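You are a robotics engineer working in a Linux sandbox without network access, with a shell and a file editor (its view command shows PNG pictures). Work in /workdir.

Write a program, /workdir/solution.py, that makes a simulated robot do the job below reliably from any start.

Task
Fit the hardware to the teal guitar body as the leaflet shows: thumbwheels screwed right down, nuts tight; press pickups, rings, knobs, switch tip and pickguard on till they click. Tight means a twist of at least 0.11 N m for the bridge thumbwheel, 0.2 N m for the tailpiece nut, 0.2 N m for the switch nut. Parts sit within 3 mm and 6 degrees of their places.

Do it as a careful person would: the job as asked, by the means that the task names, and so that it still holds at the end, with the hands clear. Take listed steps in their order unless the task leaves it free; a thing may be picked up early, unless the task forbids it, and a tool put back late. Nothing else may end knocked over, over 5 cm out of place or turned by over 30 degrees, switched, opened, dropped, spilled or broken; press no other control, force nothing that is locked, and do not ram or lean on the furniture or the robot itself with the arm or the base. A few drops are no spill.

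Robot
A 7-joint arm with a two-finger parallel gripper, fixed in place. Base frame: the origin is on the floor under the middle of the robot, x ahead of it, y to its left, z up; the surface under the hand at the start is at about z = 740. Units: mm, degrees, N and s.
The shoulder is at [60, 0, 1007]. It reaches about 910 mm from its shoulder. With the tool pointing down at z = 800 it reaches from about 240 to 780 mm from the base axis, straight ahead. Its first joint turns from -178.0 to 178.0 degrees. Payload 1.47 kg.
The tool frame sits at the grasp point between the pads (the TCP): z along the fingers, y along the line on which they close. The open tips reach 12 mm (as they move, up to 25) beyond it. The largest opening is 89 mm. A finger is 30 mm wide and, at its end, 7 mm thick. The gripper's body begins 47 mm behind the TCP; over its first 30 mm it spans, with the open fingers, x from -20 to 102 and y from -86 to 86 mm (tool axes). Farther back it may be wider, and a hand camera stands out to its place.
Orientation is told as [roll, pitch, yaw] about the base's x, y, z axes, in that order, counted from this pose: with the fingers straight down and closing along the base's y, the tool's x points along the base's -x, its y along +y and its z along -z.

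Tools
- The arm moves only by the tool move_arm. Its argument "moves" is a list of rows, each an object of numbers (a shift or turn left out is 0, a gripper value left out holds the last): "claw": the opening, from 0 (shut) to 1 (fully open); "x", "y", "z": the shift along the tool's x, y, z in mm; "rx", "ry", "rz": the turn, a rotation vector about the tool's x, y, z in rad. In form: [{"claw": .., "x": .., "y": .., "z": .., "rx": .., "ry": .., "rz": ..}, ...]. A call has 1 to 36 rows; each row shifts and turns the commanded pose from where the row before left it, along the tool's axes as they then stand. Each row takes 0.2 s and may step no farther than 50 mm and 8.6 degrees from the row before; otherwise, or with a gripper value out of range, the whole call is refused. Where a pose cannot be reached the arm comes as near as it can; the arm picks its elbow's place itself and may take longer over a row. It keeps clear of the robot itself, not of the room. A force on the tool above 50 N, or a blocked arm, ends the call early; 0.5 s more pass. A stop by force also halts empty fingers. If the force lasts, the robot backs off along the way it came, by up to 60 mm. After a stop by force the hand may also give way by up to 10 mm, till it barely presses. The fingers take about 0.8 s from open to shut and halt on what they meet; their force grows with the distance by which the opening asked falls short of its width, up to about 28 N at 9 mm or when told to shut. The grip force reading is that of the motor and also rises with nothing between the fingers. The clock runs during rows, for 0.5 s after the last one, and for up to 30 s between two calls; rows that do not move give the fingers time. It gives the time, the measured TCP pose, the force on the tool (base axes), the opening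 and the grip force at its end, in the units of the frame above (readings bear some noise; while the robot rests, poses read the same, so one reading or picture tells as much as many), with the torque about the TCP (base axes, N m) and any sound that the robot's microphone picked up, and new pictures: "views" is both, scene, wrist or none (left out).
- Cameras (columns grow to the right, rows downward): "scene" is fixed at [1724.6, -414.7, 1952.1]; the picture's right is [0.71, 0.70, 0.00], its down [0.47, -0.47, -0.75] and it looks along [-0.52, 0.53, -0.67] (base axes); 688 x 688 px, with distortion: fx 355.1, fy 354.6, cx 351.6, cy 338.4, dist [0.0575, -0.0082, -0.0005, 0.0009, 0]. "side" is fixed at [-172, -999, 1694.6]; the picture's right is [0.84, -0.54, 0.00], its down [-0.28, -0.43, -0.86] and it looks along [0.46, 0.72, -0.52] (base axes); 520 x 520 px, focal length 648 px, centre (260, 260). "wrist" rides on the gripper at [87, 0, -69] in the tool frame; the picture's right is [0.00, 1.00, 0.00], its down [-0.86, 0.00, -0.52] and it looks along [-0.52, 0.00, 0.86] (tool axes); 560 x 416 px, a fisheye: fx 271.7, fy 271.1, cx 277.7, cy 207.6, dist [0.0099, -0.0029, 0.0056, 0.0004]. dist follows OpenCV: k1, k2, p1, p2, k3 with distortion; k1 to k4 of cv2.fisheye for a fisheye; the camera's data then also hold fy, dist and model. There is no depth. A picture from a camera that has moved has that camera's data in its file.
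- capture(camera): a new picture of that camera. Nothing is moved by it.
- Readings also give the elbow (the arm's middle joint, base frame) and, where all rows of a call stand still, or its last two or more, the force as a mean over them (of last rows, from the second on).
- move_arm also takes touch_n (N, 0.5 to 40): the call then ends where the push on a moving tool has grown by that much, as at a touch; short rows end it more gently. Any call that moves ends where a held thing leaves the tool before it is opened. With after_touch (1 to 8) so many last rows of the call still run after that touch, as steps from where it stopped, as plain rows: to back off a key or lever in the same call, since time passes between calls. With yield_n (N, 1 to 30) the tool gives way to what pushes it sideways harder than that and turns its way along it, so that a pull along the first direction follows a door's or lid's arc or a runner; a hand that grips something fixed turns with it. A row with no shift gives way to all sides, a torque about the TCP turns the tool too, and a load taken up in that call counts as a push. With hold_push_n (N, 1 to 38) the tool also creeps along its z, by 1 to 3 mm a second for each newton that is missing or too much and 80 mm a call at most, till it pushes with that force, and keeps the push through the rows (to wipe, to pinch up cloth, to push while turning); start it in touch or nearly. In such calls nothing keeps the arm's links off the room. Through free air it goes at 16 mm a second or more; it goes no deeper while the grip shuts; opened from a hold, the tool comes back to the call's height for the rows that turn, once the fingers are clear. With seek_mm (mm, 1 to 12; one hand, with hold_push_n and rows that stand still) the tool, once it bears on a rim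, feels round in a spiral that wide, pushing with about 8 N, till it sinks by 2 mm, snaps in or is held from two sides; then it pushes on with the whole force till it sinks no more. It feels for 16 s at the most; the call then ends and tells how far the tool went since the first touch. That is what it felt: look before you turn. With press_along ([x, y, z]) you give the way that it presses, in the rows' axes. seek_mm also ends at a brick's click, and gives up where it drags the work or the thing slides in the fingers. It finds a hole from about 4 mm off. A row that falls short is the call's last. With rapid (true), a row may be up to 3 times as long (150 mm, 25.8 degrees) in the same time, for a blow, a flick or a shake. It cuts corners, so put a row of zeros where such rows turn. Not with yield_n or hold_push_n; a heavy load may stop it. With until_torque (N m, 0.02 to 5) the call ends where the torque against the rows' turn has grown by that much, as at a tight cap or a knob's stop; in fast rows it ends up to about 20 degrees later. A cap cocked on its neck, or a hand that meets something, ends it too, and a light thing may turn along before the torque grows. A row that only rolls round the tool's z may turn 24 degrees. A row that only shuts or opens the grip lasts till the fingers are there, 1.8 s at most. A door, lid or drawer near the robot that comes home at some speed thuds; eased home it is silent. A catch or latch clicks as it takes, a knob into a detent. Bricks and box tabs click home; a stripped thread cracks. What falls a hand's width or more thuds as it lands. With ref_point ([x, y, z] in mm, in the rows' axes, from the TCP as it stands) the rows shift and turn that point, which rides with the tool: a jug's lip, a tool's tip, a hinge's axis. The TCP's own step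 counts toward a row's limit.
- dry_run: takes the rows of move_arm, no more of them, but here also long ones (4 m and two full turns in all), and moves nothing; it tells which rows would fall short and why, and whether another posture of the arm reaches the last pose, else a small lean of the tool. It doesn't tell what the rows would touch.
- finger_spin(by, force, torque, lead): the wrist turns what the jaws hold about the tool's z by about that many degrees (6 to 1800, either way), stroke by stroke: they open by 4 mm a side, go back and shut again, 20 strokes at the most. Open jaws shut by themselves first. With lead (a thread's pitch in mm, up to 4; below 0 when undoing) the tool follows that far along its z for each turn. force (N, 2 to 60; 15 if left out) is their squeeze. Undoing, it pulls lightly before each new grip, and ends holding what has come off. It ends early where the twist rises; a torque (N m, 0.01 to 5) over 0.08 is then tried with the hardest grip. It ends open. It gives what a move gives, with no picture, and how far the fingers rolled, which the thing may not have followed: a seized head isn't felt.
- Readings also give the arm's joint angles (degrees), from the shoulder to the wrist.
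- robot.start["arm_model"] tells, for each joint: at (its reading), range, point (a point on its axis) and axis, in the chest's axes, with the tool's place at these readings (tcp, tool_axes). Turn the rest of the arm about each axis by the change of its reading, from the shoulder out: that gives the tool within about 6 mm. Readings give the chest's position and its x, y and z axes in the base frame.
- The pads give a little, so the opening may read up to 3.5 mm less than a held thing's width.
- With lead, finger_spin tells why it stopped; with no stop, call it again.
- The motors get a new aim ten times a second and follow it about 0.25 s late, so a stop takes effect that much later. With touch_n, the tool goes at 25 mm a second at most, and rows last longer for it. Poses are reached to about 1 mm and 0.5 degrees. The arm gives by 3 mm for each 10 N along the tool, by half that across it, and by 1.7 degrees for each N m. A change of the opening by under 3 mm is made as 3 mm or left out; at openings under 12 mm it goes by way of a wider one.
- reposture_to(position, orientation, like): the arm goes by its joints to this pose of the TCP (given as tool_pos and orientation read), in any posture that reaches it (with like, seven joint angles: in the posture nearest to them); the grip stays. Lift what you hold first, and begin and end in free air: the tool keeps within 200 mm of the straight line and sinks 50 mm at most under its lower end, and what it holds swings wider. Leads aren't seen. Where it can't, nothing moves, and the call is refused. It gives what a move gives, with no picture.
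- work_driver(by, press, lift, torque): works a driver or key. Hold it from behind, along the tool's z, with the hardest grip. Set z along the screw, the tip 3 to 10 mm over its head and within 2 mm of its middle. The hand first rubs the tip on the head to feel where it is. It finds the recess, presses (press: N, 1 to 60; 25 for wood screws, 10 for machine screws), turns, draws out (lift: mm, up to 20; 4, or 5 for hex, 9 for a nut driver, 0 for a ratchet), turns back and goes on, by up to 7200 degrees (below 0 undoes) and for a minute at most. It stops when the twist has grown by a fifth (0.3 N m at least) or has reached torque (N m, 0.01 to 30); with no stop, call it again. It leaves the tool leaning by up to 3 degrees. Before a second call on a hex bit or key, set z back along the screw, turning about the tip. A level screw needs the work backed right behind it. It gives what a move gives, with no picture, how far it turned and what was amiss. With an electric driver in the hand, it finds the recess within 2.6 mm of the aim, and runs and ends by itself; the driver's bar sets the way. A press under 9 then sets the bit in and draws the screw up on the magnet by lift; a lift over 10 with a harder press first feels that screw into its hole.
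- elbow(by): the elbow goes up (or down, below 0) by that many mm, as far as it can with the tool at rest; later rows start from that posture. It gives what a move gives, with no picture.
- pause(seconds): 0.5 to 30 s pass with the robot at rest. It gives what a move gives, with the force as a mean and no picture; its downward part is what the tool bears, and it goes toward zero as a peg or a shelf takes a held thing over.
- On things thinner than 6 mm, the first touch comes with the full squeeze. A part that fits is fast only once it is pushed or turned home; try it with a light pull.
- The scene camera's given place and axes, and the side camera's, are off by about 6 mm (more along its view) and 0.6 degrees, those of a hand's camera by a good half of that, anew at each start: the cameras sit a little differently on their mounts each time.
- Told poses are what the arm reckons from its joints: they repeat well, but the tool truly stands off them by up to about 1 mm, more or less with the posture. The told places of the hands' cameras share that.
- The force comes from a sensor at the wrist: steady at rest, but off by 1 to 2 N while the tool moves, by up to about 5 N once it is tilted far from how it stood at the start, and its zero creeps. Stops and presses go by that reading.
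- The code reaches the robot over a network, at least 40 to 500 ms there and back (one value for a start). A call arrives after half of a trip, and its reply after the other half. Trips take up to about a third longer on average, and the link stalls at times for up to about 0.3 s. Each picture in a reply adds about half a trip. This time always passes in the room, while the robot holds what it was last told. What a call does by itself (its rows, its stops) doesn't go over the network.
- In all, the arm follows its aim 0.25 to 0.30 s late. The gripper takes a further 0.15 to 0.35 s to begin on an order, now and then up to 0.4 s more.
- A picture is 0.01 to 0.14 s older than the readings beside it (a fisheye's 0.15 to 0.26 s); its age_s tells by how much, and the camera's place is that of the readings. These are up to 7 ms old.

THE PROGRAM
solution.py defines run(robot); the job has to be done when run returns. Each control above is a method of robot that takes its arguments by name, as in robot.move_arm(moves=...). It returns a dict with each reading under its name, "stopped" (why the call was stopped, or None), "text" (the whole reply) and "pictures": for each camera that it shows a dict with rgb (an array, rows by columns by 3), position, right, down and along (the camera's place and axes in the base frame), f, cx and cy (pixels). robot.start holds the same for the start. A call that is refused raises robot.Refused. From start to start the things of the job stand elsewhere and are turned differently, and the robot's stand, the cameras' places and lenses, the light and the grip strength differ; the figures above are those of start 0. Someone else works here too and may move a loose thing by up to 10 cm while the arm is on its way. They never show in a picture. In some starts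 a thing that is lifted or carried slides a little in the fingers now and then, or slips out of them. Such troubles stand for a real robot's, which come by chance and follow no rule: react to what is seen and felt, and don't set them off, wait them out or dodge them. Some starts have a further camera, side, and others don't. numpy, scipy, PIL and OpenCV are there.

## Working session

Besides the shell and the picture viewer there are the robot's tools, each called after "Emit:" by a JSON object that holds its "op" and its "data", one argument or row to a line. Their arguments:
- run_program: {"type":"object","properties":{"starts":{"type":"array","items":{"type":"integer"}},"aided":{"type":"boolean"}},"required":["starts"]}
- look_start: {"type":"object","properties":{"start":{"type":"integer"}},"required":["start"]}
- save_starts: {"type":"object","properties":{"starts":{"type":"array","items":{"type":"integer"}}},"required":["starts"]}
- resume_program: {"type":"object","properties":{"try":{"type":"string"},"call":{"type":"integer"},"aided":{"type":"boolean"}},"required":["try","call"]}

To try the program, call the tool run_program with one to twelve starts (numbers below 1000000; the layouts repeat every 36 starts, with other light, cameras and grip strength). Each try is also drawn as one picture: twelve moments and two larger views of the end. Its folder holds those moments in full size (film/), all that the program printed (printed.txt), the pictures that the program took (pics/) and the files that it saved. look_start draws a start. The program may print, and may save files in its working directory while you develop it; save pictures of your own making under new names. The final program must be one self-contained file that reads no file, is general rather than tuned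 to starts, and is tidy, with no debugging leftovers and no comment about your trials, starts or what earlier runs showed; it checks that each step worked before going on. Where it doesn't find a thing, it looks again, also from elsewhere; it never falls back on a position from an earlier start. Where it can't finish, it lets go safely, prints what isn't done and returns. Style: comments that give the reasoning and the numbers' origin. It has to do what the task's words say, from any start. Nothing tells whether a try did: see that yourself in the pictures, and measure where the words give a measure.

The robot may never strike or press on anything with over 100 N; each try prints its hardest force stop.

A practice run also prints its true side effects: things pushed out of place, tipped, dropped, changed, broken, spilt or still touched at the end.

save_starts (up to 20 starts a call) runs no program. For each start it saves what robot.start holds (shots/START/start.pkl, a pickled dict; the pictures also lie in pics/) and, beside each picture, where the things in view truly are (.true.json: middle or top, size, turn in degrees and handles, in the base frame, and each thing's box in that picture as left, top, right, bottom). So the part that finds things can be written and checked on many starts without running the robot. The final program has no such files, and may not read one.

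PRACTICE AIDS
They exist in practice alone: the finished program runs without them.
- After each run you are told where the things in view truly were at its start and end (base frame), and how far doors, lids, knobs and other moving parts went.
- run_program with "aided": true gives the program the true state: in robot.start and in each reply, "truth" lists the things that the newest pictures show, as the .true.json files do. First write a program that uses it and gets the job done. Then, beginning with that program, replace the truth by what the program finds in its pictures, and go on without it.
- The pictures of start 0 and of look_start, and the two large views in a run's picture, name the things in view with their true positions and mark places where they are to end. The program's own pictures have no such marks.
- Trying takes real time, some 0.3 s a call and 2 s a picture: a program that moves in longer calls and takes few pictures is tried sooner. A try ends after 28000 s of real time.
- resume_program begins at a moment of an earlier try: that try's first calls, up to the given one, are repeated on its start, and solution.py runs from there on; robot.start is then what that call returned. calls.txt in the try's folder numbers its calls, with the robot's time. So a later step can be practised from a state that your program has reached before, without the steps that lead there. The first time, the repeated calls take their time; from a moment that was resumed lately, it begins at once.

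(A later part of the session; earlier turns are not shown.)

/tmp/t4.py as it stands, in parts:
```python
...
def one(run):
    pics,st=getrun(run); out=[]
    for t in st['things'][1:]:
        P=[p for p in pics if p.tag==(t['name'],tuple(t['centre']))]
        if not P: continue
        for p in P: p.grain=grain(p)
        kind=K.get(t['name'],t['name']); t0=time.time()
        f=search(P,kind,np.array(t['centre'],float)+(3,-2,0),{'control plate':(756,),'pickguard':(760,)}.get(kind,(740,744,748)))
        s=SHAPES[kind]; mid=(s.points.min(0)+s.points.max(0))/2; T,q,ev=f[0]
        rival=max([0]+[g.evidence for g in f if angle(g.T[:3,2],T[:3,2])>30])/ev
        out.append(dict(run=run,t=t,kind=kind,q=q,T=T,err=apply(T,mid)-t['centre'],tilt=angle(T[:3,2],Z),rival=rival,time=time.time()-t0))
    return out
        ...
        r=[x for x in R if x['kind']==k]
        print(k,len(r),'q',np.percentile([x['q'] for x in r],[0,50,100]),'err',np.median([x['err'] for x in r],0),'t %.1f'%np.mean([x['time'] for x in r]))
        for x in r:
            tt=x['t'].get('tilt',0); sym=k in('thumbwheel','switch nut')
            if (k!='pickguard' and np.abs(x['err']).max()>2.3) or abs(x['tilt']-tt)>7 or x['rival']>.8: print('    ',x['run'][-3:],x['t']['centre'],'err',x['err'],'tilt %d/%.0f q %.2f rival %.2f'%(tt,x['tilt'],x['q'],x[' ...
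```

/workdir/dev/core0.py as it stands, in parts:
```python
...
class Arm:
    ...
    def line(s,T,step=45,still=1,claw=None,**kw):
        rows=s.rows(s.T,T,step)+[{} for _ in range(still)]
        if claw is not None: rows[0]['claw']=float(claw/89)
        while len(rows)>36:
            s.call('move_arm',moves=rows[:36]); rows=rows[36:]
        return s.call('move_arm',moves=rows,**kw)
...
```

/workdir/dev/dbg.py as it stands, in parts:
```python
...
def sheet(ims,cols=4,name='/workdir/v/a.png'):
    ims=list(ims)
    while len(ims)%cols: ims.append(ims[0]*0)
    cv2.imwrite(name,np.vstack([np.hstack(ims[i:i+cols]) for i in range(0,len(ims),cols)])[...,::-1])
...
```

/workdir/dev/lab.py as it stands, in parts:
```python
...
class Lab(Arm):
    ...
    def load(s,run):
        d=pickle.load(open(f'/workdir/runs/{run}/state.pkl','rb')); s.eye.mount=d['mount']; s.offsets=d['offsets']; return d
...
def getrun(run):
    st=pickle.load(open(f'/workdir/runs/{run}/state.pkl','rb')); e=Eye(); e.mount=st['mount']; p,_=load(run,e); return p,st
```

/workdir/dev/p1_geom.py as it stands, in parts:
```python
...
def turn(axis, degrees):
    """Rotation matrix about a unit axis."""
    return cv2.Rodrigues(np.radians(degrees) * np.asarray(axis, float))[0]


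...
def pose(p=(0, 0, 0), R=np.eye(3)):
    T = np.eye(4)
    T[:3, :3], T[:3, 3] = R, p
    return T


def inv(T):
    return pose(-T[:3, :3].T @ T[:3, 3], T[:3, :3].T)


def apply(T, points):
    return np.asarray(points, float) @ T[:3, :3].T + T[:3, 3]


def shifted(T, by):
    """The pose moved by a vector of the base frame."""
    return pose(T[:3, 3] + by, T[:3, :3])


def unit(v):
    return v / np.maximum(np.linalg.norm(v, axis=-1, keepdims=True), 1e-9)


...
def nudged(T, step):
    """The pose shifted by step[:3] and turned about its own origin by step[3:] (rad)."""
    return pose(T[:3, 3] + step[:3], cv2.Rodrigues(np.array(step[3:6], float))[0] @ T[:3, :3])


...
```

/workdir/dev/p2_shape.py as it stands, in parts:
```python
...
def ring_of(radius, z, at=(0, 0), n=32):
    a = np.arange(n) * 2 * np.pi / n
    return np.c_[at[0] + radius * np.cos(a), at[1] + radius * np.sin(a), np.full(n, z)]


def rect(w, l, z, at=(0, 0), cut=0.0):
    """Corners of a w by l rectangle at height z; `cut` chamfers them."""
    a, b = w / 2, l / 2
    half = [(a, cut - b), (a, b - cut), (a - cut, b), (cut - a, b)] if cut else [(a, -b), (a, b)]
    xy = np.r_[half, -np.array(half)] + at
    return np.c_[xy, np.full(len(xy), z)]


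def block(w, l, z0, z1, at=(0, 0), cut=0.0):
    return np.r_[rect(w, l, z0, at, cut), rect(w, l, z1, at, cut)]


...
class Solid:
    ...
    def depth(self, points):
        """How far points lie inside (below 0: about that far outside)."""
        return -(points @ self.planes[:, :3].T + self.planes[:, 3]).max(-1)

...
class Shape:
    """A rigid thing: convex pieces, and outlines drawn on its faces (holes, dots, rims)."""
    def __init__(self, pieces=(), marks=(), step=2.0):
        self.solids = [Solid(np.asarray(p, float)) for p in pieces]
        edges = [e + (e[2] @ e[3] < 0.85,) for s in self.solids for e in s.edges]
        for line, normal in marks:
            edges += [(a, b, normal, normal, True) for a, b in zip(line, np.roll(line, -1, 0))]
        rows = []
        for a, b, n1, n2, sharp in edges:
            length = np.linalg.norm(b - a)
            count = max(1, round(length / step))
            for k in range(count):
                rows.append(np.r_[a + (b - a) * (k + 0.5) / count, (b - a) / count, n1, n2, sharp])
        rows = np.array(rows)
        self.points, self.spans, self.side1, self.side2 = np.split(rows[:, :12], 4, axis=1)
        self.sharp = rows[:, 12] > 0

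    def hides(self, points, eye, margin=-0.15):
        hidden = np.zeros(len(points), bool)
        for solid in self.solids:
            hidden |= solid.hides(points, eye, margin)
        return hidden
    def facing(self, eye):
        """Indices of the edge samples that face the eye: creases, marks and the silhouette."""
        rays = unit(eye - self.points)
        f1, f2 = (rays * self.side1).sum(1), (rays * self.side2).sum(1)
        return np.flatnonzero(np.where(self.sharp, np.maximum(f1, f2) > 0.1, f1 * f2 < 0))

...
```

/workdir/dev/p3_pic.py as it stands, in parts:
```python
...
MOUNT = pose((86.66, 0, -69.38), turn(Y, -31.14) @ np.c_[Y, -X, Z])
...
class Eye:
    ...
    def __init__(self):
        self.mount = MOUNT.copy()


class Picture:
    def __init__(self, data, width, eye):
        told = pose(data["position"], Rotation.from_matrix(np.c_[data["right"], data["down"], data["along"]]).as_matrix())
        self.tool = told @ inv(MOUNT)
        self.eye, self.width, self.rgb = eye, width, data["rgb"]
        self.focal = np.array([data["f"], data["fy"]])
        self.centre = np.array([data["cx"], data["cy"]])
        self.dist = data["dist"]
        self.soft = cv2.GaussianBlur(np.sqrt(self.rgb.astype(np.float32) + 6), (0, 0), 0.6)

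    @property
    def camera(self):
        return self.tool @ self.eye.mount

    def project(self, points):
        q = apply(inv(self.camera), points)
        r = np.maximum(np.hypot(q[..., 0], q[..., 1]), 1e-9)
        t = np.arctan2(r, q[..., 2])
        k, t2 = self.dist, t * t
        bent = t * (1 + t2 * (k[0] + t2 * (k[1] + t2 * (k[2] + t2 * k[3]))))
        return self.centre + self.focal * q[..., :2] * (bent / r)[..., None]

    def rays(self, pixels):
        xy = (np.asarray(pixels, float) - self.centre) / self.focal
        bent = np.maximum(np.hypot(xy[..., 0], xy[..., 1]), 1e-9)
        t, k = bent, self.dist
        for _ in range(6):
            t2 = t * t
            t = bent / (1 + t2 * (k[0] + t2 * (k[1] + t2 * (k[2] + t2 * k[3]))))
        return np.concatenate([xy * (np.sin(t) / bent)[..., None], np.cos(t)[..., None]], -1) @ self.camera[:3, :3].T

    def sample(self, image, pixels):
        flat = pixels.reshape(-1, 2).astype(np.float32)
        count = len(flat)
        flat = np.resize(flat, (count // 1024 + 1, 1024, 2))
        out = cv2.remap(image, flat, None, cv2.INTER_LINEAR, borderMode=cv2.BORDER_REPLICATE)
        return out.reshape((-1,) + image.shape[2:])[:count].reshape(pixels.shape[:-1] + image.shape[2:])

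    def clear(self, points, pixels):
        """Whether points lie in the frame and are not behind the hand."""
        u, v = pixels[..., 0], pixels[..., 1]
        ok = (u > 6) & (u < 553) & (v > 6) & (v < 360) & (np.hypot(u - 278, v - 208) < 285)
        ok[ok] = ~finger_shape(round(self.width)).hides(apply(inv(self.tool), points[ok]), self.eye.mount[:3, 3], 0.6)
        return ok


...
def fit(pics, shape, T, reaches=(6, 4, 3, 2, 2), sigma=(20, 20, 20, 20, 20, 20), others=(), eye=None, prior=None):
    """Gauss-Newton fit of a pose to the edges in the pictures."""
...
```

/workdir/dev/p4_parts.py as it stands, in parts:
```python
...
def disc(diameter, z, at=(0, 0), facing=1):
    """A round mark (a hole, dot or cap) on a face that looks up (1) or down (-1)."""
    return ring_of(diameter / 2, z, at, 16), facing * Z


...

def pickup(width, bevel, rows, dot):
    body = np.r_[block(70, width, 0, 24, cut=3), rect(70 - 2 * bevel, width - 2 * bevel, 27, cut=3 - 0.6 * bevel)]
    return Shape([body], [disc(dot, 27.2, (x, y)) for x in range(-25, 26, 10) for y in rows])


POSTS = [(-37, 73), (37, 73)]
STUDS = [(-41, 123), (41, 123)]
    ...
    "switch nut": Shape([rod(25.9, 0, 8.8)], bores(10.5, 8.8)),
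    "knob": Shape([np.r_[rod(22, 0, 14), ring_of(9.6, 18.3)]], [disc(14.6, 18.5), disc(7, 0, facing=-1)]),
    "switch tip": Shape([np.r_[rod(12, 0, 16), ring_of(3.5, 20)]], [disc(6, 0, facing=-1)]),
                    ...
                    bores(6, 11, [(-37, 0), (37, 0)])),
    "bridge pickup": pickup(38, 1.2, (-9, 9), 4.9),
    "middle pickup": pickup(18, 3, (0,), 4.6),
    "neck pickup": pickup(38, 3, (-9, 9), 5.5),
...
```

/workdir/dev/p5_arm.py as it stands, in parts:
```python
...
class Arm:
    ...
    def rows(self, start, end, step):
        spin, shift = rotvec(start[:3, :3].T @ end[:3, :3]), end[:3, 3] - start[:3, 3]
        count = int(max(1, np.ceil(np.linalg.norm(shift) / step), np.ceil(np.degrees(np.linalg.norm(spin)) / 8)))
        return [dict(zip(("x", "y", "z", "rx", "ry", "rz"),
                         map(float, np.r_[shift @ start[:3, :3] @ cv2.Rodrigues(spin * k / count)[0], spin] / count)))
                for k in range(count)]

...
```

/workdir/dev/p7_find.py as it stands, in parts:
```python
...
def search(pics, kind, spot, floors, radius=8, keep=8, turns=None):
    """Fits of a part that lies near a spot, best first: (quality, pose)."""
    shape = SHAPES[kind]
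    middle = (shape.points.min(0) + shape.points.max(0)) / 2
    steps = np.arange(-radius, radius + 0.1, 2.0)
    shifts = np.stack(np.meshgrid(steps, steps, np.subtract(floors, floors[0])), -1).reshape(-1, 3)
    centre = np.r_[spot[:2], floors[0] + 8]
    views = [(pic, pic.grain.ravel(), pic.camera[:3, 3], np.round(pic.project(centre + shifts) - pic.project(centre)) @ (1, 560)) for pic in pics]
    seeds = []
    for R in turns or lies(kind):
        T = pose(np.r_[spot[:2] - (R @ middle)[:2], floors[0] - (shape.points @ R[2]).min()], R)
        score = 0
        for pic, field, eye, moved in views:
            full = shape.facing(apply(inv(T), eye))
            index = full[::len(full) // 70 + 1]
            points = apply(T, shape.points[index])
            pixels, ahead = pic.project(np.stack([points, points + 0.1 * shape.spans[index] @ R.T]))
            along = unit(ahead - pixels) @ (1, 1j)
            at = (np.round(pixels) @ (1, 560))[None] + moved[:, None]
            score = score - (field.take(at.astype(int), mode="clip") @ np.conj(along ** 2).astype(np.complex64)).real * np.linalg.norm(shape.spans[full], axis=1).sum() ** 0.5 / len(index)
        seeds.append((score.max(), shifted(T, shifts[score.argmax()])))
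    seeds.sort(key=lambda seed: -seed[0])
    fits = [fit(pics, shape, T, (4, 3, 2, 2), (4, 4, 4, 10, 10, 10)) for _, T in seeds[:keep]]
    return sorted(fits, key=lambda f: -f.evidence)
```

View /workdir/v/a.png

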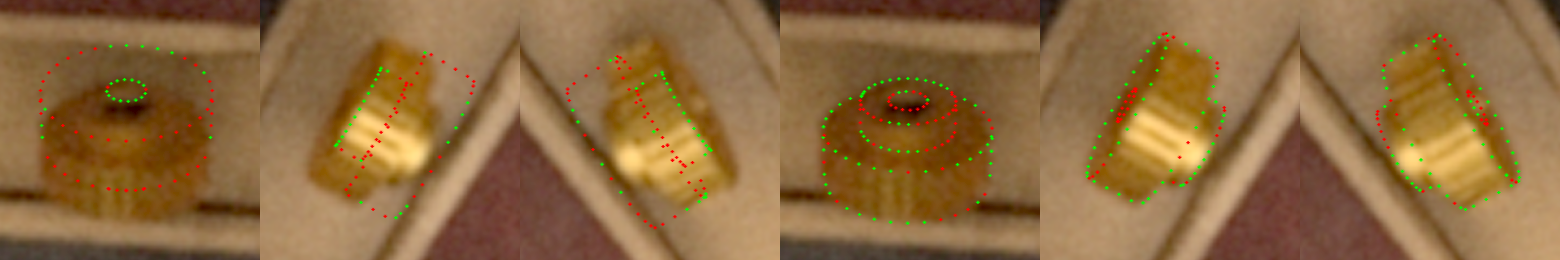

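```bash
cd /workdir/dev; python - <<'EOF'
s=open('p4_parts.py').read()
old=s[s.index('def pickup('):s.index('POSTS =')]
s=s.replace(old,'''def pickup(width, bevel, rows, dot):
    body = np.r_[rect(64, width - 6, 0), block(70, width, 3, 24, cut=3), rect(70 - 2 * bevel, width - 2 * bevel, 27.2, cut=3 - bevel)]
    return Shape([body], [disc(dot, 27.6, (x, y)) for x in range(-25, 26, 10) for y in rows])


''').replace('pickup(38, 1.2,','pickup(38, 1.4,').replace('pickup(18, 3, (0,), 4.6)','pickup(18.2, 3, (0,), 4.4)')
s=s.replace('np.r_[rod(22, 0, 14), ring_of(9.6, 18.3)]], [disc(14.6, 18.5), disc(7, 0, facing=-1)]','np.r_[rod(21.9, 0, 15.2), ring_of(7.3, 18.6)]], [disc(7, 0, facing=-1)]')
open('p4_parts.py','w').write(s)
s=open('p7_find.py').read()
s=s.replace('''    fits = [fit(pics, shape, T, (4, 3, 2, 2), (4, 4, 4, 10, 10, 10)) for _, T in seeds[:keep]]
''','''    tilts = [round(T[2, 2], 2) for _, T in seeds]
    seeds = [T for k, (_, T) in enumerate(seeds) if k < keep or tilts[:k].count(tilts[k]) < 2]
    fits = [fit(pics, shape, T, (4, 3, 2, 2), (4, 4, 4, 10, 10, 10)) for T in seeds]
''').replace('keep=8','keep=6')
open('p7_find.py','w').write(s)
EOF
python /tmp/t4.py
```

```text
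thumbwheel 24 q [0.56 0.75 0.82] err [-0.26  0.34  0.04] t 0.1
     362 [485.0, 365.0, 752.0] err [-0.72 -0.32  0.81] tilt 0/8 q 0.61 rival 0.32
tailpiece nut 24 q [0.49 0.74 0.79] err [-0.18  0.45  0.69] t 0.2
     367 [718.0, 377.0, 752.0] err [0.33 5.76 0.4 ] tilt 90/90 q 0.49 rival 0.70
switch nut 12 q [0.42 0.57 0.66] err [-0.19  0.53  0.38] t 0.1
knob 16 q [0.51 0.71 0.83] err [-0.15  0.23  0.71] t 0.2
     367 [606.0, 378.0, 751.0] err [-0.03 -0.8   0.09] tilt 89/80 q 0.58 rival 0.88
     370 [494.0, 432.0, 751.0] err [-0.23  2.83  1.97] tilt 90/79 q 0.57 rival 0.74
switch tip 12 q [0.59 0.67 0.73] err [-0.48  0.38  0.71] t 0.1
tailpiece 12 q [0.53 0.63 0.75] err [-0.26  0.32  0.16] t 0.4
bridge 12 q [0.64 0.77 0.83] err [-0.21  0.34 -0.19] t 0.3
bridge pickup 12 q [0.57 0.65 0.74] err [-0.06  0.25  0.94] t 0.3
middle pickup 12 q [0.44 0.58 0.65] err [ 0.2  -0.    0.66] t 0.3
     360 [497.0, -235.0, 757.0] err [0.15 1.16 0.86] tilt 90/90 q 0.56 rival 0.99
     361 [516.0, -309.0, 756.0] err [-0.55 -0.26  0.23] tilt 95/96 q 0.59 rival 0.96
     362 [488.0, -247.0, 757.0] err [-0.98 -0.54  0.97] tilt 90/90 q 0.55 rival 0.99
     363 [476.0, -294.0, 749.0] err [0.02 0.97 0.56] tilt 90/90 q 0.62 rival 0.93
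     364 [447.0, -297.0, 753.0] err [ 0.25 -0.86  0.72] tilt 112/85 q 0.44 rival 0.95
     366 [512.0, -305.0, 761.0] err [ 0.16 -0.11  1.35] tilt 0/0 q 0.63 rival 0.83
     367 [471.0, -408.0, 749.0] err [0.25 0.09 0.53] tilt 90/90 q 0.51 rival 0.93
     368 [499.0, -301.0, 757.0] err [ 0.66 -0.6   0.6 ] tilt 90/90 q 0.65 rival 0.97
     369 [422.0, -326.0, 749.0] err [0.31 1.22 0.55] tilt 90/90 q 0.57 rival 0.98
     370 [452.0, -270.0, 755.0] err [1.08 0.83 1.23] tilt 73/89 q 0.45 rival 0.61
     371 [444.0, -325.0, 754.0] err [-0.36 -0.09  0.17] tilt 83/84 q 0.63 rival 1.00
neck pickup 12 q [0.54 0.62 0.69] err [0.04 0.12 0.9 ] t 0.3
     360 [339.0, -305.0, 753.0] err [0.22 1.74 1.33] tilt 0/0 q 0.55 rival 0.86
     362 [512.0, -387.0, 761.0] err [-0.85 -0.07  1.29] tilt 0/0 q 0.54 rival 0.90
     363 [430.0, -400.0, 753.0] err [0.   0.18 1.65] tilt 0/0 q 0.67 rival 0.82
     366 [452.0, -468.0, 760.0] err [-0.02 -0.1   0.45] tilt 13/13 q 0.59 rival 0.86
     367 [526.0, -491.0, 761.0] err [0.64 0.6  0.62] tilt 0/0 q 0.56 rival 0.89
     368 [478.0, -403.0, 761.0] err [ 0.47 -0.65  1.1 ] tilt 0/0 q 0.64 rival 0.84
     369 [394.0, -399.0, 753.0] err [0.75 0.54 1.28] tilt 0/1 q 0.57 rival 0.87
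     370 [319.0, -319.0, 753.0] err [0.08 0.07 1.21] tilt 0/0 q 0.64 rival 0.81
     371 [476.0, -499.0, 761.0] err [-0.39  0.31  0.68] tilt 0/0 q 0.69 rival 0.82
ring 24 q [0.63 0.71 0.79] err [-0.09  0.18  0.85] t 0.3
control plate 12 q [0.7  0.76 0.81] err [-0.26  0.09  0.92] t 0.2
pickguard 12 q [0.63 0.72 0.77] err [-0.43 -2.22  0.7 ] t 0.1
```

```bash
cd /workdir/dev; cat > /tmp/t8.py <<'EOF'
import sys; sys.path.insert(0,'/workdir/dev')
from lab import *
import matplotlib; matplotlib.use('Agg'); import matplotlib.pyplot as plt
EOF
python /tmp/t8.py 2>&1 | tail -1; cat > /tmp/t8.py <<'EOF'
import sys; sys.path.insert(0,'/workdir/dev')
from lab import *
R=pickle.load(open('/tmp/close.pkl','rb')); rng=np.random.default_rng(0); D={}
def inner(s):
    lo,hi=s.points.min(0),s.points.max(0); p=rng.uniform(lo,hi,(3000,3)); return p[np.max([o.depth(p) for o in s.solids],0)>1.2][:40]
def feat(rgb):
    l=np.log(rgb+4.); return np.stack([l[...,0]-l[...,1],l[...,2]-l[...,1],l[...,1]],-1)
for run in sorted({x['run'] for x in R}):
    pics,st=getrun(run); B=st['B']
    g=np.stack(np.meshgrid(np.arange(270,420,6.),np.arange(-250,250,6.),740.),-1).reshape(-1,3); wood=np.median(feat(pics[0].sample(pics[0].rgb,pics[0].project(g)).astype(float)),0)
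    pl=[t for t in st['things'] if t['name']=='control plate'][0]['centre']; ls=[];cs=[]
    for p in pics[5:]:
        f=feat(cv2.GaussianBlur(p.rgb.astype(np.float32),(0,0),.8))-wood; s=f[::4,::4].reshape(-1,3); m=(np.abs(s[:,0])<.06)&(np.abs(s[:,1])<.09)&(s[:,2]>-1); lv=np.percentile(s[m,2],70); ls.append(lv); cs.append(np.median(s[m,:2],0)); f[...,2]-=lv; f=f.astype(np.float32)
        def add(k,P):
            uv=p.project(P); ok=p.clear(P,uv)&(np.linalg.norm(P-p.camera[:3,3],axis=1)<330)
            if ok.any(): D.setdefault(k,[]).append(p.sample(f,uv[ok]))
        for x in R:
            if x['run']==run and p.tag==(x['t']['name'],tuple(x['t']['centre'])): add(x['kind'],apply(x['T'],inner(SHAPES[x['kind']])))
        add('wood',np.c_[rng.uniform(270,420,10),rng.uniform(-500,450,10),np.full(10,740)])
        add('felt',np.c_[rng.uniform(-240,-30,10),rng.uniform(-85,85,10)+rng.choice([0,-690],10),np.full(10,748)]+(pl[0],pl[1],0))
        add('cork',np.c_[rng.uniform(-252,-246,4),rng.uniform(-500,-180,4),np.full(4,744)]+(pl[0],pl[1],0))
    print(run,wood,'levels',np.percentile(ls,[0,50,100]),'chroma sd',np.std(cs,0))
D={k:np.concatenate(v) for k,v in D.items()}; pickle.dump(D,open('/tmp/col.pkl','wb')); ims=[]
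for k,v in D.items():
    im=np.zeros((260,260,3),np.uint8)+30; cv2.line(im,(100,0),(100,260),(90,90,90)); cv2.line(im,(0,80),(260,80),(90,90,90))
    for a in v[rng.permutation(len(v))[:2500]]:
        c=cv2.applyColorMap(np.uint8([[np.clip((a[2]+3)/4*255,0,255)]]),cv2.COLORMAP_JET)[0,0][::-1]; cv2.circle(im,(int(100+a[0]*120),int(80-a[1]*100)),1,tuple(map(int,c)),-1)
    cv2.putText(im,k,(4,250),0,.55,(255,255,255)); ims.append(im); print(k,*[np.percentile(v[:,i],[10,50,90]) for i in range(3)])
sheet(ims,6)
EOF
python /tmp/t8.py
```

```text
ModuleNotFoundError: No module named 'matplotlib'
015_start360 [ 0.33 -0.49  4.83] levels [-0.27 -0.05  0.13] chroma sd [0.   0.01]
015_start361 [ 0.33 -0.53  4.92] levels [-0.27 -0.1   0.06] chroma sd [0.   0.01]
015_start362 [ 0.32 -0.48  5.01] levels [-0.28 -0.14  0.02] chroma sd [0.   0.01]
015_start363 [ 0.32 -0.47  5.18] levels [-0.28 -0.12  0.03] chroma sd [0.   0.01]
015_start364 [ 0.32 -0.45  5.12] levels [-0.43 -0.21 -0.01] chroma sd [0.   0.01]
015_start365 [ 0.29 -0.44  4.99] levels [-0.17  0.02  0.19] chroma sd [0.   0.01]
015_start366 [ 0.31 -0.49  4.71] levels [-0.37 -0.21 -0.05] chroma sd [0.   0.01]
015_start367 [ 0.33 -0.49  4.77] levels [-0.25  0.03  0.16] chroma sd [0.   0.01]
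015_start368 [ 0.28 -0.41  4.96] levels [-0.38 -0.12  0.2 ] chroma sd [0.01 0.01]
015_start369 [ 0.35 -0.5   5.  ] levels [-0.38 -0.06  0.07] chroma sd [0.   0.01]
015_start370 [ 0.3  -0.49  5.12] levels [-0.38 -0.21 -0.08] chroma sd [0.   0.01]
015_start371 [ 0.34 -0.47  5.09] levels [-0.37 -0.18  0.01] chroma sd [0.01 0.01]
wood [-0.01  0.02  0.09] [-0.18 -0.04  0.04] [-0.77 -0.16  0.05]
felt [0.02 0.32 0.62] [0.06 0.25 0.32] [-2.49 -1.3  -0.52]
ring [-0.1  -0.05  0.08] [-0.15  0.06  0.15] [-1.28 -0.5   0.11]
pickguard [-0.15 -0.11 -0.04] [0.16 0.25 0.3 ] [-0.9  -0.37  0.23]
bridge pickup [-0.15 -0.    0.15] [0.14 0.27 0.42] [-3.05 -2.24 -1.24]
neck pickup [0.04 0.09 0.34] [-1.26 -0.82 -0.58] [-1.3  -0.38  0.06]
cork [-1.42  0.15  0.18] [-0.36 -0.26  0.36] [-0.5  -0.25 -0.1 ]
middle pickup [-0.15 -0.13 -0.06] [0.2  0.29 0.32] [-0.86 -0.25  0.16]
switch nut [-0.24 -0.05  0.13] [0.22 0.35 0.5 ] [-3.34 -2.93 -1.89]
switch tip [0.27 0.41 0.56] [-1.75 -1.32 -0.51] [-1.43 -0.88 -0.4 ]
tailpiece [0.04 0.13 0.34] [-1.23 -0.84 -0.5 ] [-1.51 -0.68  0.02]
tailpiece nut [0.05 0.14 0.33] [-1.19 -0.84 -0.5 ] [-1.53 -0.7  -0.04]
control plate [-0.18 -0.14  0.  ] [0.16 0.32 0.36] [-1.11 -0.27  0.3 ]
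thumbwheel [-0.17 -0.13  0.01] [0.18 0.31 0.35] [-1.33 -0.48  0.18]
bridge [-0.16 -0.06  0.16] [-0.52  0.21  0.33] [-1.29 -0.49  0.03]
knob [-0.17 -0.08  0.25] [0.04 0.29 0.36] [-2.96 -1.24 -0.01]
```

View /workdir/v/a.png

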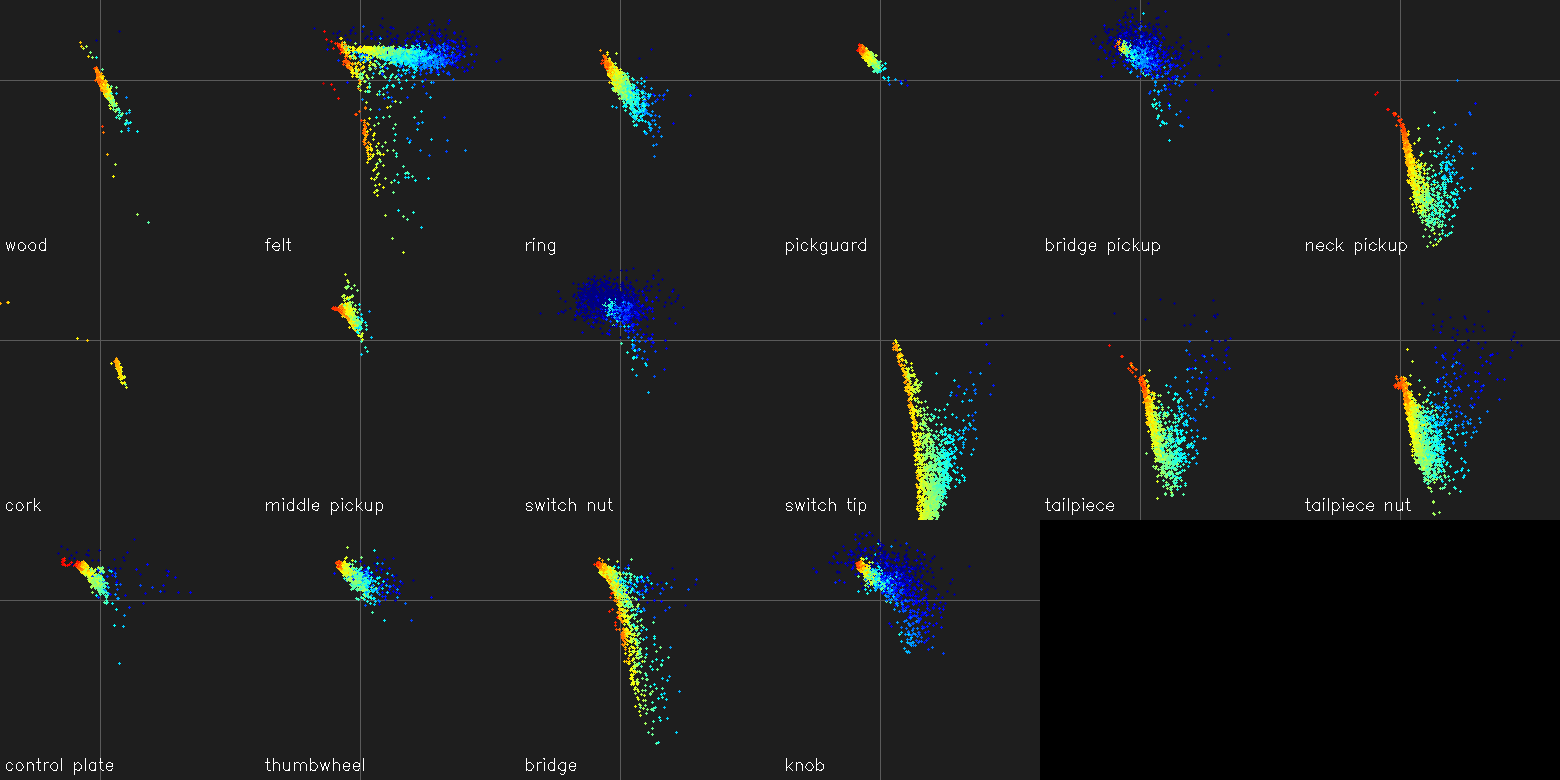

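```bash
cd /workdir/dev; python - <<'EOF'
s=open('p2_shape.py').read()
s=s.replace('''        self.sharp = rows[:, 12] > 0
''','''        self.sharp = rows[:, 12] > 0
        low, high = self.points.min(0), self.points.max(0)
        self.middle = (low + high) / 2
        inside = np.random.default_rng(0).uniform(low, high, (1000, 3))
        self.core = inside[np.max([s.depth(inside) for s in self.solids], 0) > 0.8][:60]
''')
open('p2_shape.py','w').write(s)
s=open('p3_pic.py').read()
s=s.replace('''        self.mount = MOUNT.copy()
''','''        self.mount = MOUNT.copy()
        self.wood = np.zeros(3)


def ramp(value, none, full):
    return np.clip((value - none) / (full - none), 0, 1)


def log_colour(rgb):
    """Redness, blueness and brightness as logarithms, so that a cast or an exposure only shifts them."""
    r, g, b = np.moveaxis(np.log(rgb + np.float32(4)), -1, 0)
    return np.stack([r - g, b - g, g], -1)


def share(colour, tint):
    """How well a tint, counted from the bench's wood, goes with a colour (0 to 1)."""
    raw, blue, light = np.moveaxis(tint, -1, 0)
    shade = np.minimum(light, 0)
    red, blue = raw + 0.08 * shade, blue - 0.15 * shade
    if colour == "pale":
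        return ramp(blue, 0.12, 0.22) * ramp(red, 0.04, -0.04) * ramp(light, -2.0, -1.5) * ramp(red, -0.6, -0.4)
    if colour == "cream":
        return ramp(blue, 0.03, 0.1) * ramp(blue, 0.32, 0.24) * ramp(red, 0.04, -0.02) * ramp(light, -2.0, -1.5)
    if colour == "gold":
        return ramp(blue, -0.25, -0.4) * ramp(red, 0.32, 0.22)
    if colour == "orange":
        return ramp(blue, -0.3, -0.5) * ramp(red, 0.17, 0.27)
    if colour == "black":
        return ramp(light, -1.1, -1.7) * ramp(raw, 0.32, 0.17) * ramp(raw, -0.7, -0.5)
    if colour == "teal":
        return ramp(raw, -0.5, -0.8)
    if colour == "wood":
        return ramp(np.abs(blue + 0.02), 0.18, 0.12) * ramp(np.abs(red), 0.13, 0.08) * ramp(light, -2.0, -1.5)
    return np.minimum(sum(share(c, tint) for c in colour.split()), 1)
''')
s=s.replace('''    @property
    def camera(self):''','''    @functools.cached_property
    def tint(self):
        """Log colour against the bench's wood; the wood in this very picture sets the exposure."""
        tint = log_colour(self.soft ** 2 - 6) - self.eye.wood
        few = tint[::4, ::4].reshape(-1, 3)
        wood = few[(np.abs(few[:, 0]) < 0.06) & (np.abs(few[:, 1]) < 0.09) & (few[:, 2] > -1), 2]
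        return (tint - (0, 0, np.percentile(wood, 70) if len(wood) > 200 else 0)).astype(np.float32)

    @functools.cached_property
    def grain(self):
        """Edge direction at each pixel as a complex number of twice the angle; it averages to 0 on clutter."""
        g = cv2.Sobel(self.soft, -1, 1, 0, scale=1 / 8) + 1j * cv2.Sobel(self.soft, -1, 0, 1, scale=1 / 8)
        field = (g * g).sum(2) / ((np.abs(g) ** 2).sum(2) + 0.45 ** 2)
        return ndimage.gaussian_filter(field.astype(np.complex64), 1.0)

    @property
    def camera(self):''')
open('p3_pic.py','w').write(s)
EOF
cat > p7_find.py <<'EOF'
from p6_grasp import *

BENCH, TRAY, TOP = 740.0, 748.0, 784.0
COLOURS = {"thumbwheel": "pale", "tailpiece nut": "gold", "switch nut": "black", "knob": "black pale",
           "switch tip": "orange", "tailpiece": "gold", "bridge": "pale gold", "bridge pickup": "black",
           "middle pickup": "pale", "neck pickup": "gold", "ring": "cream", "control plate": "pale", "pickguard": "pale"}
COUNTS = {"thumbwheel": 2, "tailpiece nut": 2, "knob": 3, "ring": 2}
# How a part may lie: turns about its own x (the long axis, or a diameter) from upright.
RESTS = {"thumbwheel": (0, 20, 40, 65, 90), "switch nut": (0, 20, 40, 65, 90),
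         "tailpiece nut": (0, 20, 40, 65, 90, 115, 155, 180), "knob": (0, 20, 40, 70, 90, 110, 155, 180),
         "switch tip": (0, 70, 90, 110, 180), "ring": (0, 12), "control plate": (0,), "pickguard": (0, 180),
         "middle pickup": (0, 20, 70, 90, 110, 180)}
ROUND = ("thumbwheel", "switch nut", "tailpiece nut", "knob", "switch tip")
STILTS = {"control plate": 8, "pickguard": 12}
Part = collections.namedtuple("Part", "kind T quality hue merit")


@functools.lru_cache(None)
def lies(kind):
    """Orientations to try, so close together that no corner moves by over 4.5 mm between two."""
    radius = np.linalg.norm(SHAPES[kind].points[:, :2], axis=1).max()
    found = []
    for tilt in RESTS.get(kind, (0, 15, 90, 180)):
        count = 20 * np.sin(np.radians(tilt)) + 1 if kind in ROUND else 2 * np.pi * radius / 4.5
        half = kind not in ROUND + ("control plate", "pickguard") and tilt % 180 == 0
        yaws = np.linspace(0, 180 if half else 360, int(count / (1 + half)), endpoint=False)
        found += [turn(Z, yaw) @ turn(X, tilt) for yaw in yaws]
    return found


def judge(pics, kind, found):
    """A fit as a Part: its edges must show, and its inside must have the part's colour."""
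    core, hues = apply(found.T, SHAPES[kind].core), []
    for pic in pics:
        pixels = pic.project(core)
        hues += list(share(COLOURS[kind], pic.sample(pic.tint, pixels))[pic.clear(core, pixels)])
    hue = float(np.mean(hues)) if hues else 0.0
    return Part(kind, found.T, found.quality, hue, found.evidence * hue ** 2)


def search(pics, kind, spot, floors, radius=8, keep=6):
    """Fits of a part that lies near a spot, the best first."""
    shape = SHAPES[kind]
    steps = np.arange(-radius, radius + 0.1, 2.0)
    shifts = np.stack(np.meshgrid(steps, steps, np.subtract(floors, floors[0])), -1).reshape(-1, 3)
    centre, views = np.r_[spot[:2], floors[0] + 8], []
    for pic in pics:
        hue = share(COLOURS[kind], pic.tint)
        edges = pic.grain * (0.3 + 0.7 * cv2.dilate(hue, np.ones((5, 5))))
        moved = np.round(pic.project(centre + shifts) - pic.project(centre)) @ (1, 560)
        views.append((pic, hue.ravel(), edges.ravel(), moved.astype(int)[:, None]))
    seeds = []
    for R in lies(kind):
        T = pose(np.r_[spot[:2] - (R @ shape.middle)[:2], floors[0] - (shape.points @ R[2]).min()], R)
        fits_edges = fits_hue = 0
        for pic, hue, edges, moved in views:
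            shown = shape.facing(apply(inv(T), pic.camera[:3, 3]))
            index = shown[::len(shown) // 70 + 1]
            points = shape.points[index]
            pixels, ahead, core = np.split(pic.project(apply(T, np.r_[points, points + 0.1 * shape.spans[index], shape.core[:30]])),
                                           [len(index), 2 * len(index)])
            along = np.conj((unit(ahead - pixels) @ (1, 1j)) ** 2).astype(np.complex64)
            at = lambda p: (np.round(p) @ (1, 560)).astype(int) + moved
            fits_edges -= (edges.take(at(pixels), mode="clip") @ along).real * np.linalg.norm(shape.spans[shown], axis=1).sum() ** 0.5 / len(index)
            fits_hue += hue.take(at(core), mode="clip").mean(1)
        score = fits_edges * fits_hue ** 2
        seeds.append((score.max(), shifted(T, shifts[score.argmax()])))
    seeds.sort(key=lambda seed: -seed[0])
    tilts = [round(T[2, 2], 2) for _, T in seeds]
    seeds = [T for k, (_, T) in enumerate(seeds) if k < keep or tilts[:k].count(tilts[k]) < keep // 3]
    parts = [judge(pics, kind, fit(pics, shape, T, (4, 3, 2, 2), (4, 4, 4, 10, 10, 10))) for T in seeds]
    return sorted(parts, key=lambda part: -part.merit)
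EOF
python - <<'EOF'
s=open('/tmp/t4.py').read()
s=s.replace("        for p in P: p.grain=grain(p)\n","").replace("T,q,ev=f[0]","_,T,q,hue,ev=f[0]").replace("g.evidence","g.merit").replace("q=q,","q=q,hue=hue,").replace("'err',np.median([x['err'] for x in r],0)","'hue',np.percentile([x['hue'] for x in r],[0,50,100])").replace("x['rival']>.8","x['rival']>.9")
open('/tmp/t4.py','w').write(s)
s=open('/workdir/dev/lab.py').read()
s=s.replace("p,_=load(run,e); return p,st","p,_=load(run,e)\n    g=np.stack(np.meshgrid(np.arange(270,420,6.),np.arange(-250,250,6.),740.),-1).reshape(-1,3); e.wood=st.get('wood',np.median(log_colour(p[0].sample(p[0].rgb,p[0].project(g))),0)); return p,st")
open('/workdir/dev/lab.py','w').write(s)
EOF
python /tmp/t4.py
```

```text
thumbwheel 24 q [0.56 0.75 0.82] hue [0.88 0.93 0.96] t 0.2
tailpiece nut 24 q [0.59 0.74 0.79] hue [0.72 0.9  0.94] t 0.3
switch nut 12 q [0.42 0.56 0.66] hue [0.83 0.95 0.99] t 0.2
knob 16 q [0.51 0.7  0.82] hue [0.67 0.84 0.99] t 0.3
     370 [494.0, 432.0, 751.0] err [0.3  0.34 3.78] tilt 90/92 q 0.54 rival 0.89
switch tip 12 q [0.58 0.67 0.73] hue [0.81 0.85 0.97] t 0.2
tailpiece 12 q [0.4  0.63 0.74] hue [0.82 0.89 0.96] t 0.4
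     361 [617.0, 156.0, 754.0] err [-0.01 -2.3   3.43] tilt 18/19 q 0.40 rival 0.75
bridge 12 q [0.64 0.77 0.83] hue [0.67 0.74 0.88] t 0.4
bridge pickup 12 q [0.57 0.65 0.74] hue [0.66 0.81 0.92] t 0.4
middle pickup 12 q [0.51 0.6  0.66] hue [0.95 0.99 1.  ] t 0.5
     360 [497.0, -235.0, 757.0] err [-0.23  1.41  0.88] tilt 90/90 q 0.55 rival 0.99
     361 [516.0, -309.0, 756.0] err [-0.55 -0.26  0.23] tilt 95/96 q 0.59 rival 0.95
     362 [488.0, -247.0, 757.0] err [-0.98 -0.54  0.97] tilt 90/90 q 0.55 rival 1.00
     363 [476.0, -294.0, 749.0] err [0.02 0.97 0.56] tilt 90/90 q 0.62 rival 0.94
     364 [447.0, -297.0, 753.0] err [-0.99 -0.8  -0.04] tilt 112/112 q 0.66 rival 0.95
     367 [471.0, -408.0, 749.0] err [0.28 0.09 0.63] tilt 90/90 q 0.51 rival 0.92
     368 [499.0, -301.0, 757.0] err [ 0.66 -0.6   0.6 ] tilt 90/90 q 0.65 rival 0.96
     371 [444.0, -325.0, 754.0] err [-0.36 -0.1   0.12] tilt 83/84 q 0.63 rival 0.99
neck pickup 12 q [0.54 0.62 0.69] hue [0.86 0.93 0.98] t 0.4
ring 24 q [0.55 0.71 0.79] hue [0.53 0.76 0.9 ] t 0.3
     367 [662.0, -470.0, 752.0] err [ 0.21 -0.01  4.04] tilt 0/9 q 0.55 rival 0.00
control plate 12 q [0.7  0.76 0.81] hue [0.93 0.94 0.96] t 0.3
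pickguard 12 q [0.63 0.72 0.77] hue [0.99 1.   1.  ] t 0.2
```

```bash
cd /workdir/dev; python - <<'EOF'
s=open('p7_find.py').read()
s=s.replace('''    parts = [judge(pics, kind, fit(pics, shape, T, (4, 3, 2, 2), (4, 4, 4, 10, 10, 10))) for T in seeds]
    return sorted(parts, key=lambda part: -part.merit)
''','''
    def refine(T):
        return judge(pics, kind, fit(pics, shape, T, (4, 3, 2, 2), (4, 4, 4, 10, 10, 10)))

    parts = [refine(T) for T in seeds]
    # A fit can lock on to a neighbouring edge, so the best one is shaken and fitted again.
    for step in np.random.default_rng(0).normal(size=(2 * keep, 6)) * (2, 2, 3, 0.1, 0.1, 0.05):
        parts.append(refine(nudged(max(parts, key=lambda part: part.merit).T, step)))
    return sorted(parts, key=lambda part: -part.merit)


def dotted(pics, T):
    """How strongly the white pickup's row of poles shows on the face that is its top at T."""
    row = apply(T, [(x, 0, 27.6) for x in range(-30, 31, 5)])
    shown = [0.0]
    for pic in pics:
        if unit(pic.camera[:3, 3] - row[6]) @ T[:3, 2] > 0.15:
            light = pic.sample(pic.tint, pic.project(row))[:, 2]
            shown.append(np.median(np.abs(light[1::2] - (light[:-1:2] + light[2::2]) / 2)))
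    return shown
''')
open('p7_find.py','w').write(s)
s=open('/tmp/t4.py').read()
s=s.replace("        out.append(dict(","        if kind=='middle pickup': print(run,np.array(dotted(P,T)),np.array(dotted(P,T@pose((0,0,27.2),turn(X,180)))))\n        out.append(dict(").replace("x['rival']>.9","x['rival']>.9 and k!='middle pickup'")
open('/tmp/t4.py','w').write(s)
EOF
python /tmp/t4.py
```

```text
015_start362 [0.  0.2] [0.   0.08]
015_start363 [0.   0.23] [0.   0.05]
015_start364 [0.] [0.   0.03 0.01]
015_start365 [0.   0.03] [0.   0.08]
015_start370 [0.   0.19 0.19] [0.]
015_start371 [0.   0.48] [0.]
015_start360 [0.   0.03 0.03] [0.   0.53]
015_start361 [0.  0.1] [0.   0.03]
015_start366 [0.   0.38 0.07 0.43] [0.]
015_start367 [0.   0.43] [0.   0.05]
015_start368 [0.   0.39] [0.   0.02 0.07]
015_start369 [0.   0.04] [0.   0.12]
thumbwheel 24 q [0.57 0.75 0.82] hue [0.88 0.93 0.96] t 0.4
tailpiece nut 24 q [0.6  0.74 0.79] hue [0.72 0.9  0.94] t 0.5
switch nut 12 q [0.42 0.57 0.66] hue [0.83 0.95 0.99] t 0.3
knob 16 q [0.51 0.71 0.82] hue [0.67 0.84 0.99] t 0.5
switch tip 12 q [0.58 0.67 0.73] hue [0.83 0.86 0.97] t 0.3
tailpiece 12 q [0.53 0.63 0.74] hue [0.79 0.88 0.96] t 0.7
bridge 12 q [0.64 0.77 0.83] hue [0.67 0.74 0.88] t 0.7
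bridge pickup 12 q [0.57 0.65 0.74] hue [0.66 0.81 0.92] t 0.7
middle pickup 12 q [0.51 0.61 0.66] hue [0.95 0.99 1.  ] t 0.7
neck pickup 12 q [0.54 0.62 0.69] hue [0.86 0.93 0.98] t 0.8
ring 24 q [0.63 0.71 0.79] hue [0.5  0.76 0.9 ] t 0.7
control plate 12 q [0.7  0.76 0.81] hue [0.93 0.94 0.96] t 0.6
pickguard 12 q [0.63 0.73 0.77] hue [0.99 1.   1.  ] t 0.4
```

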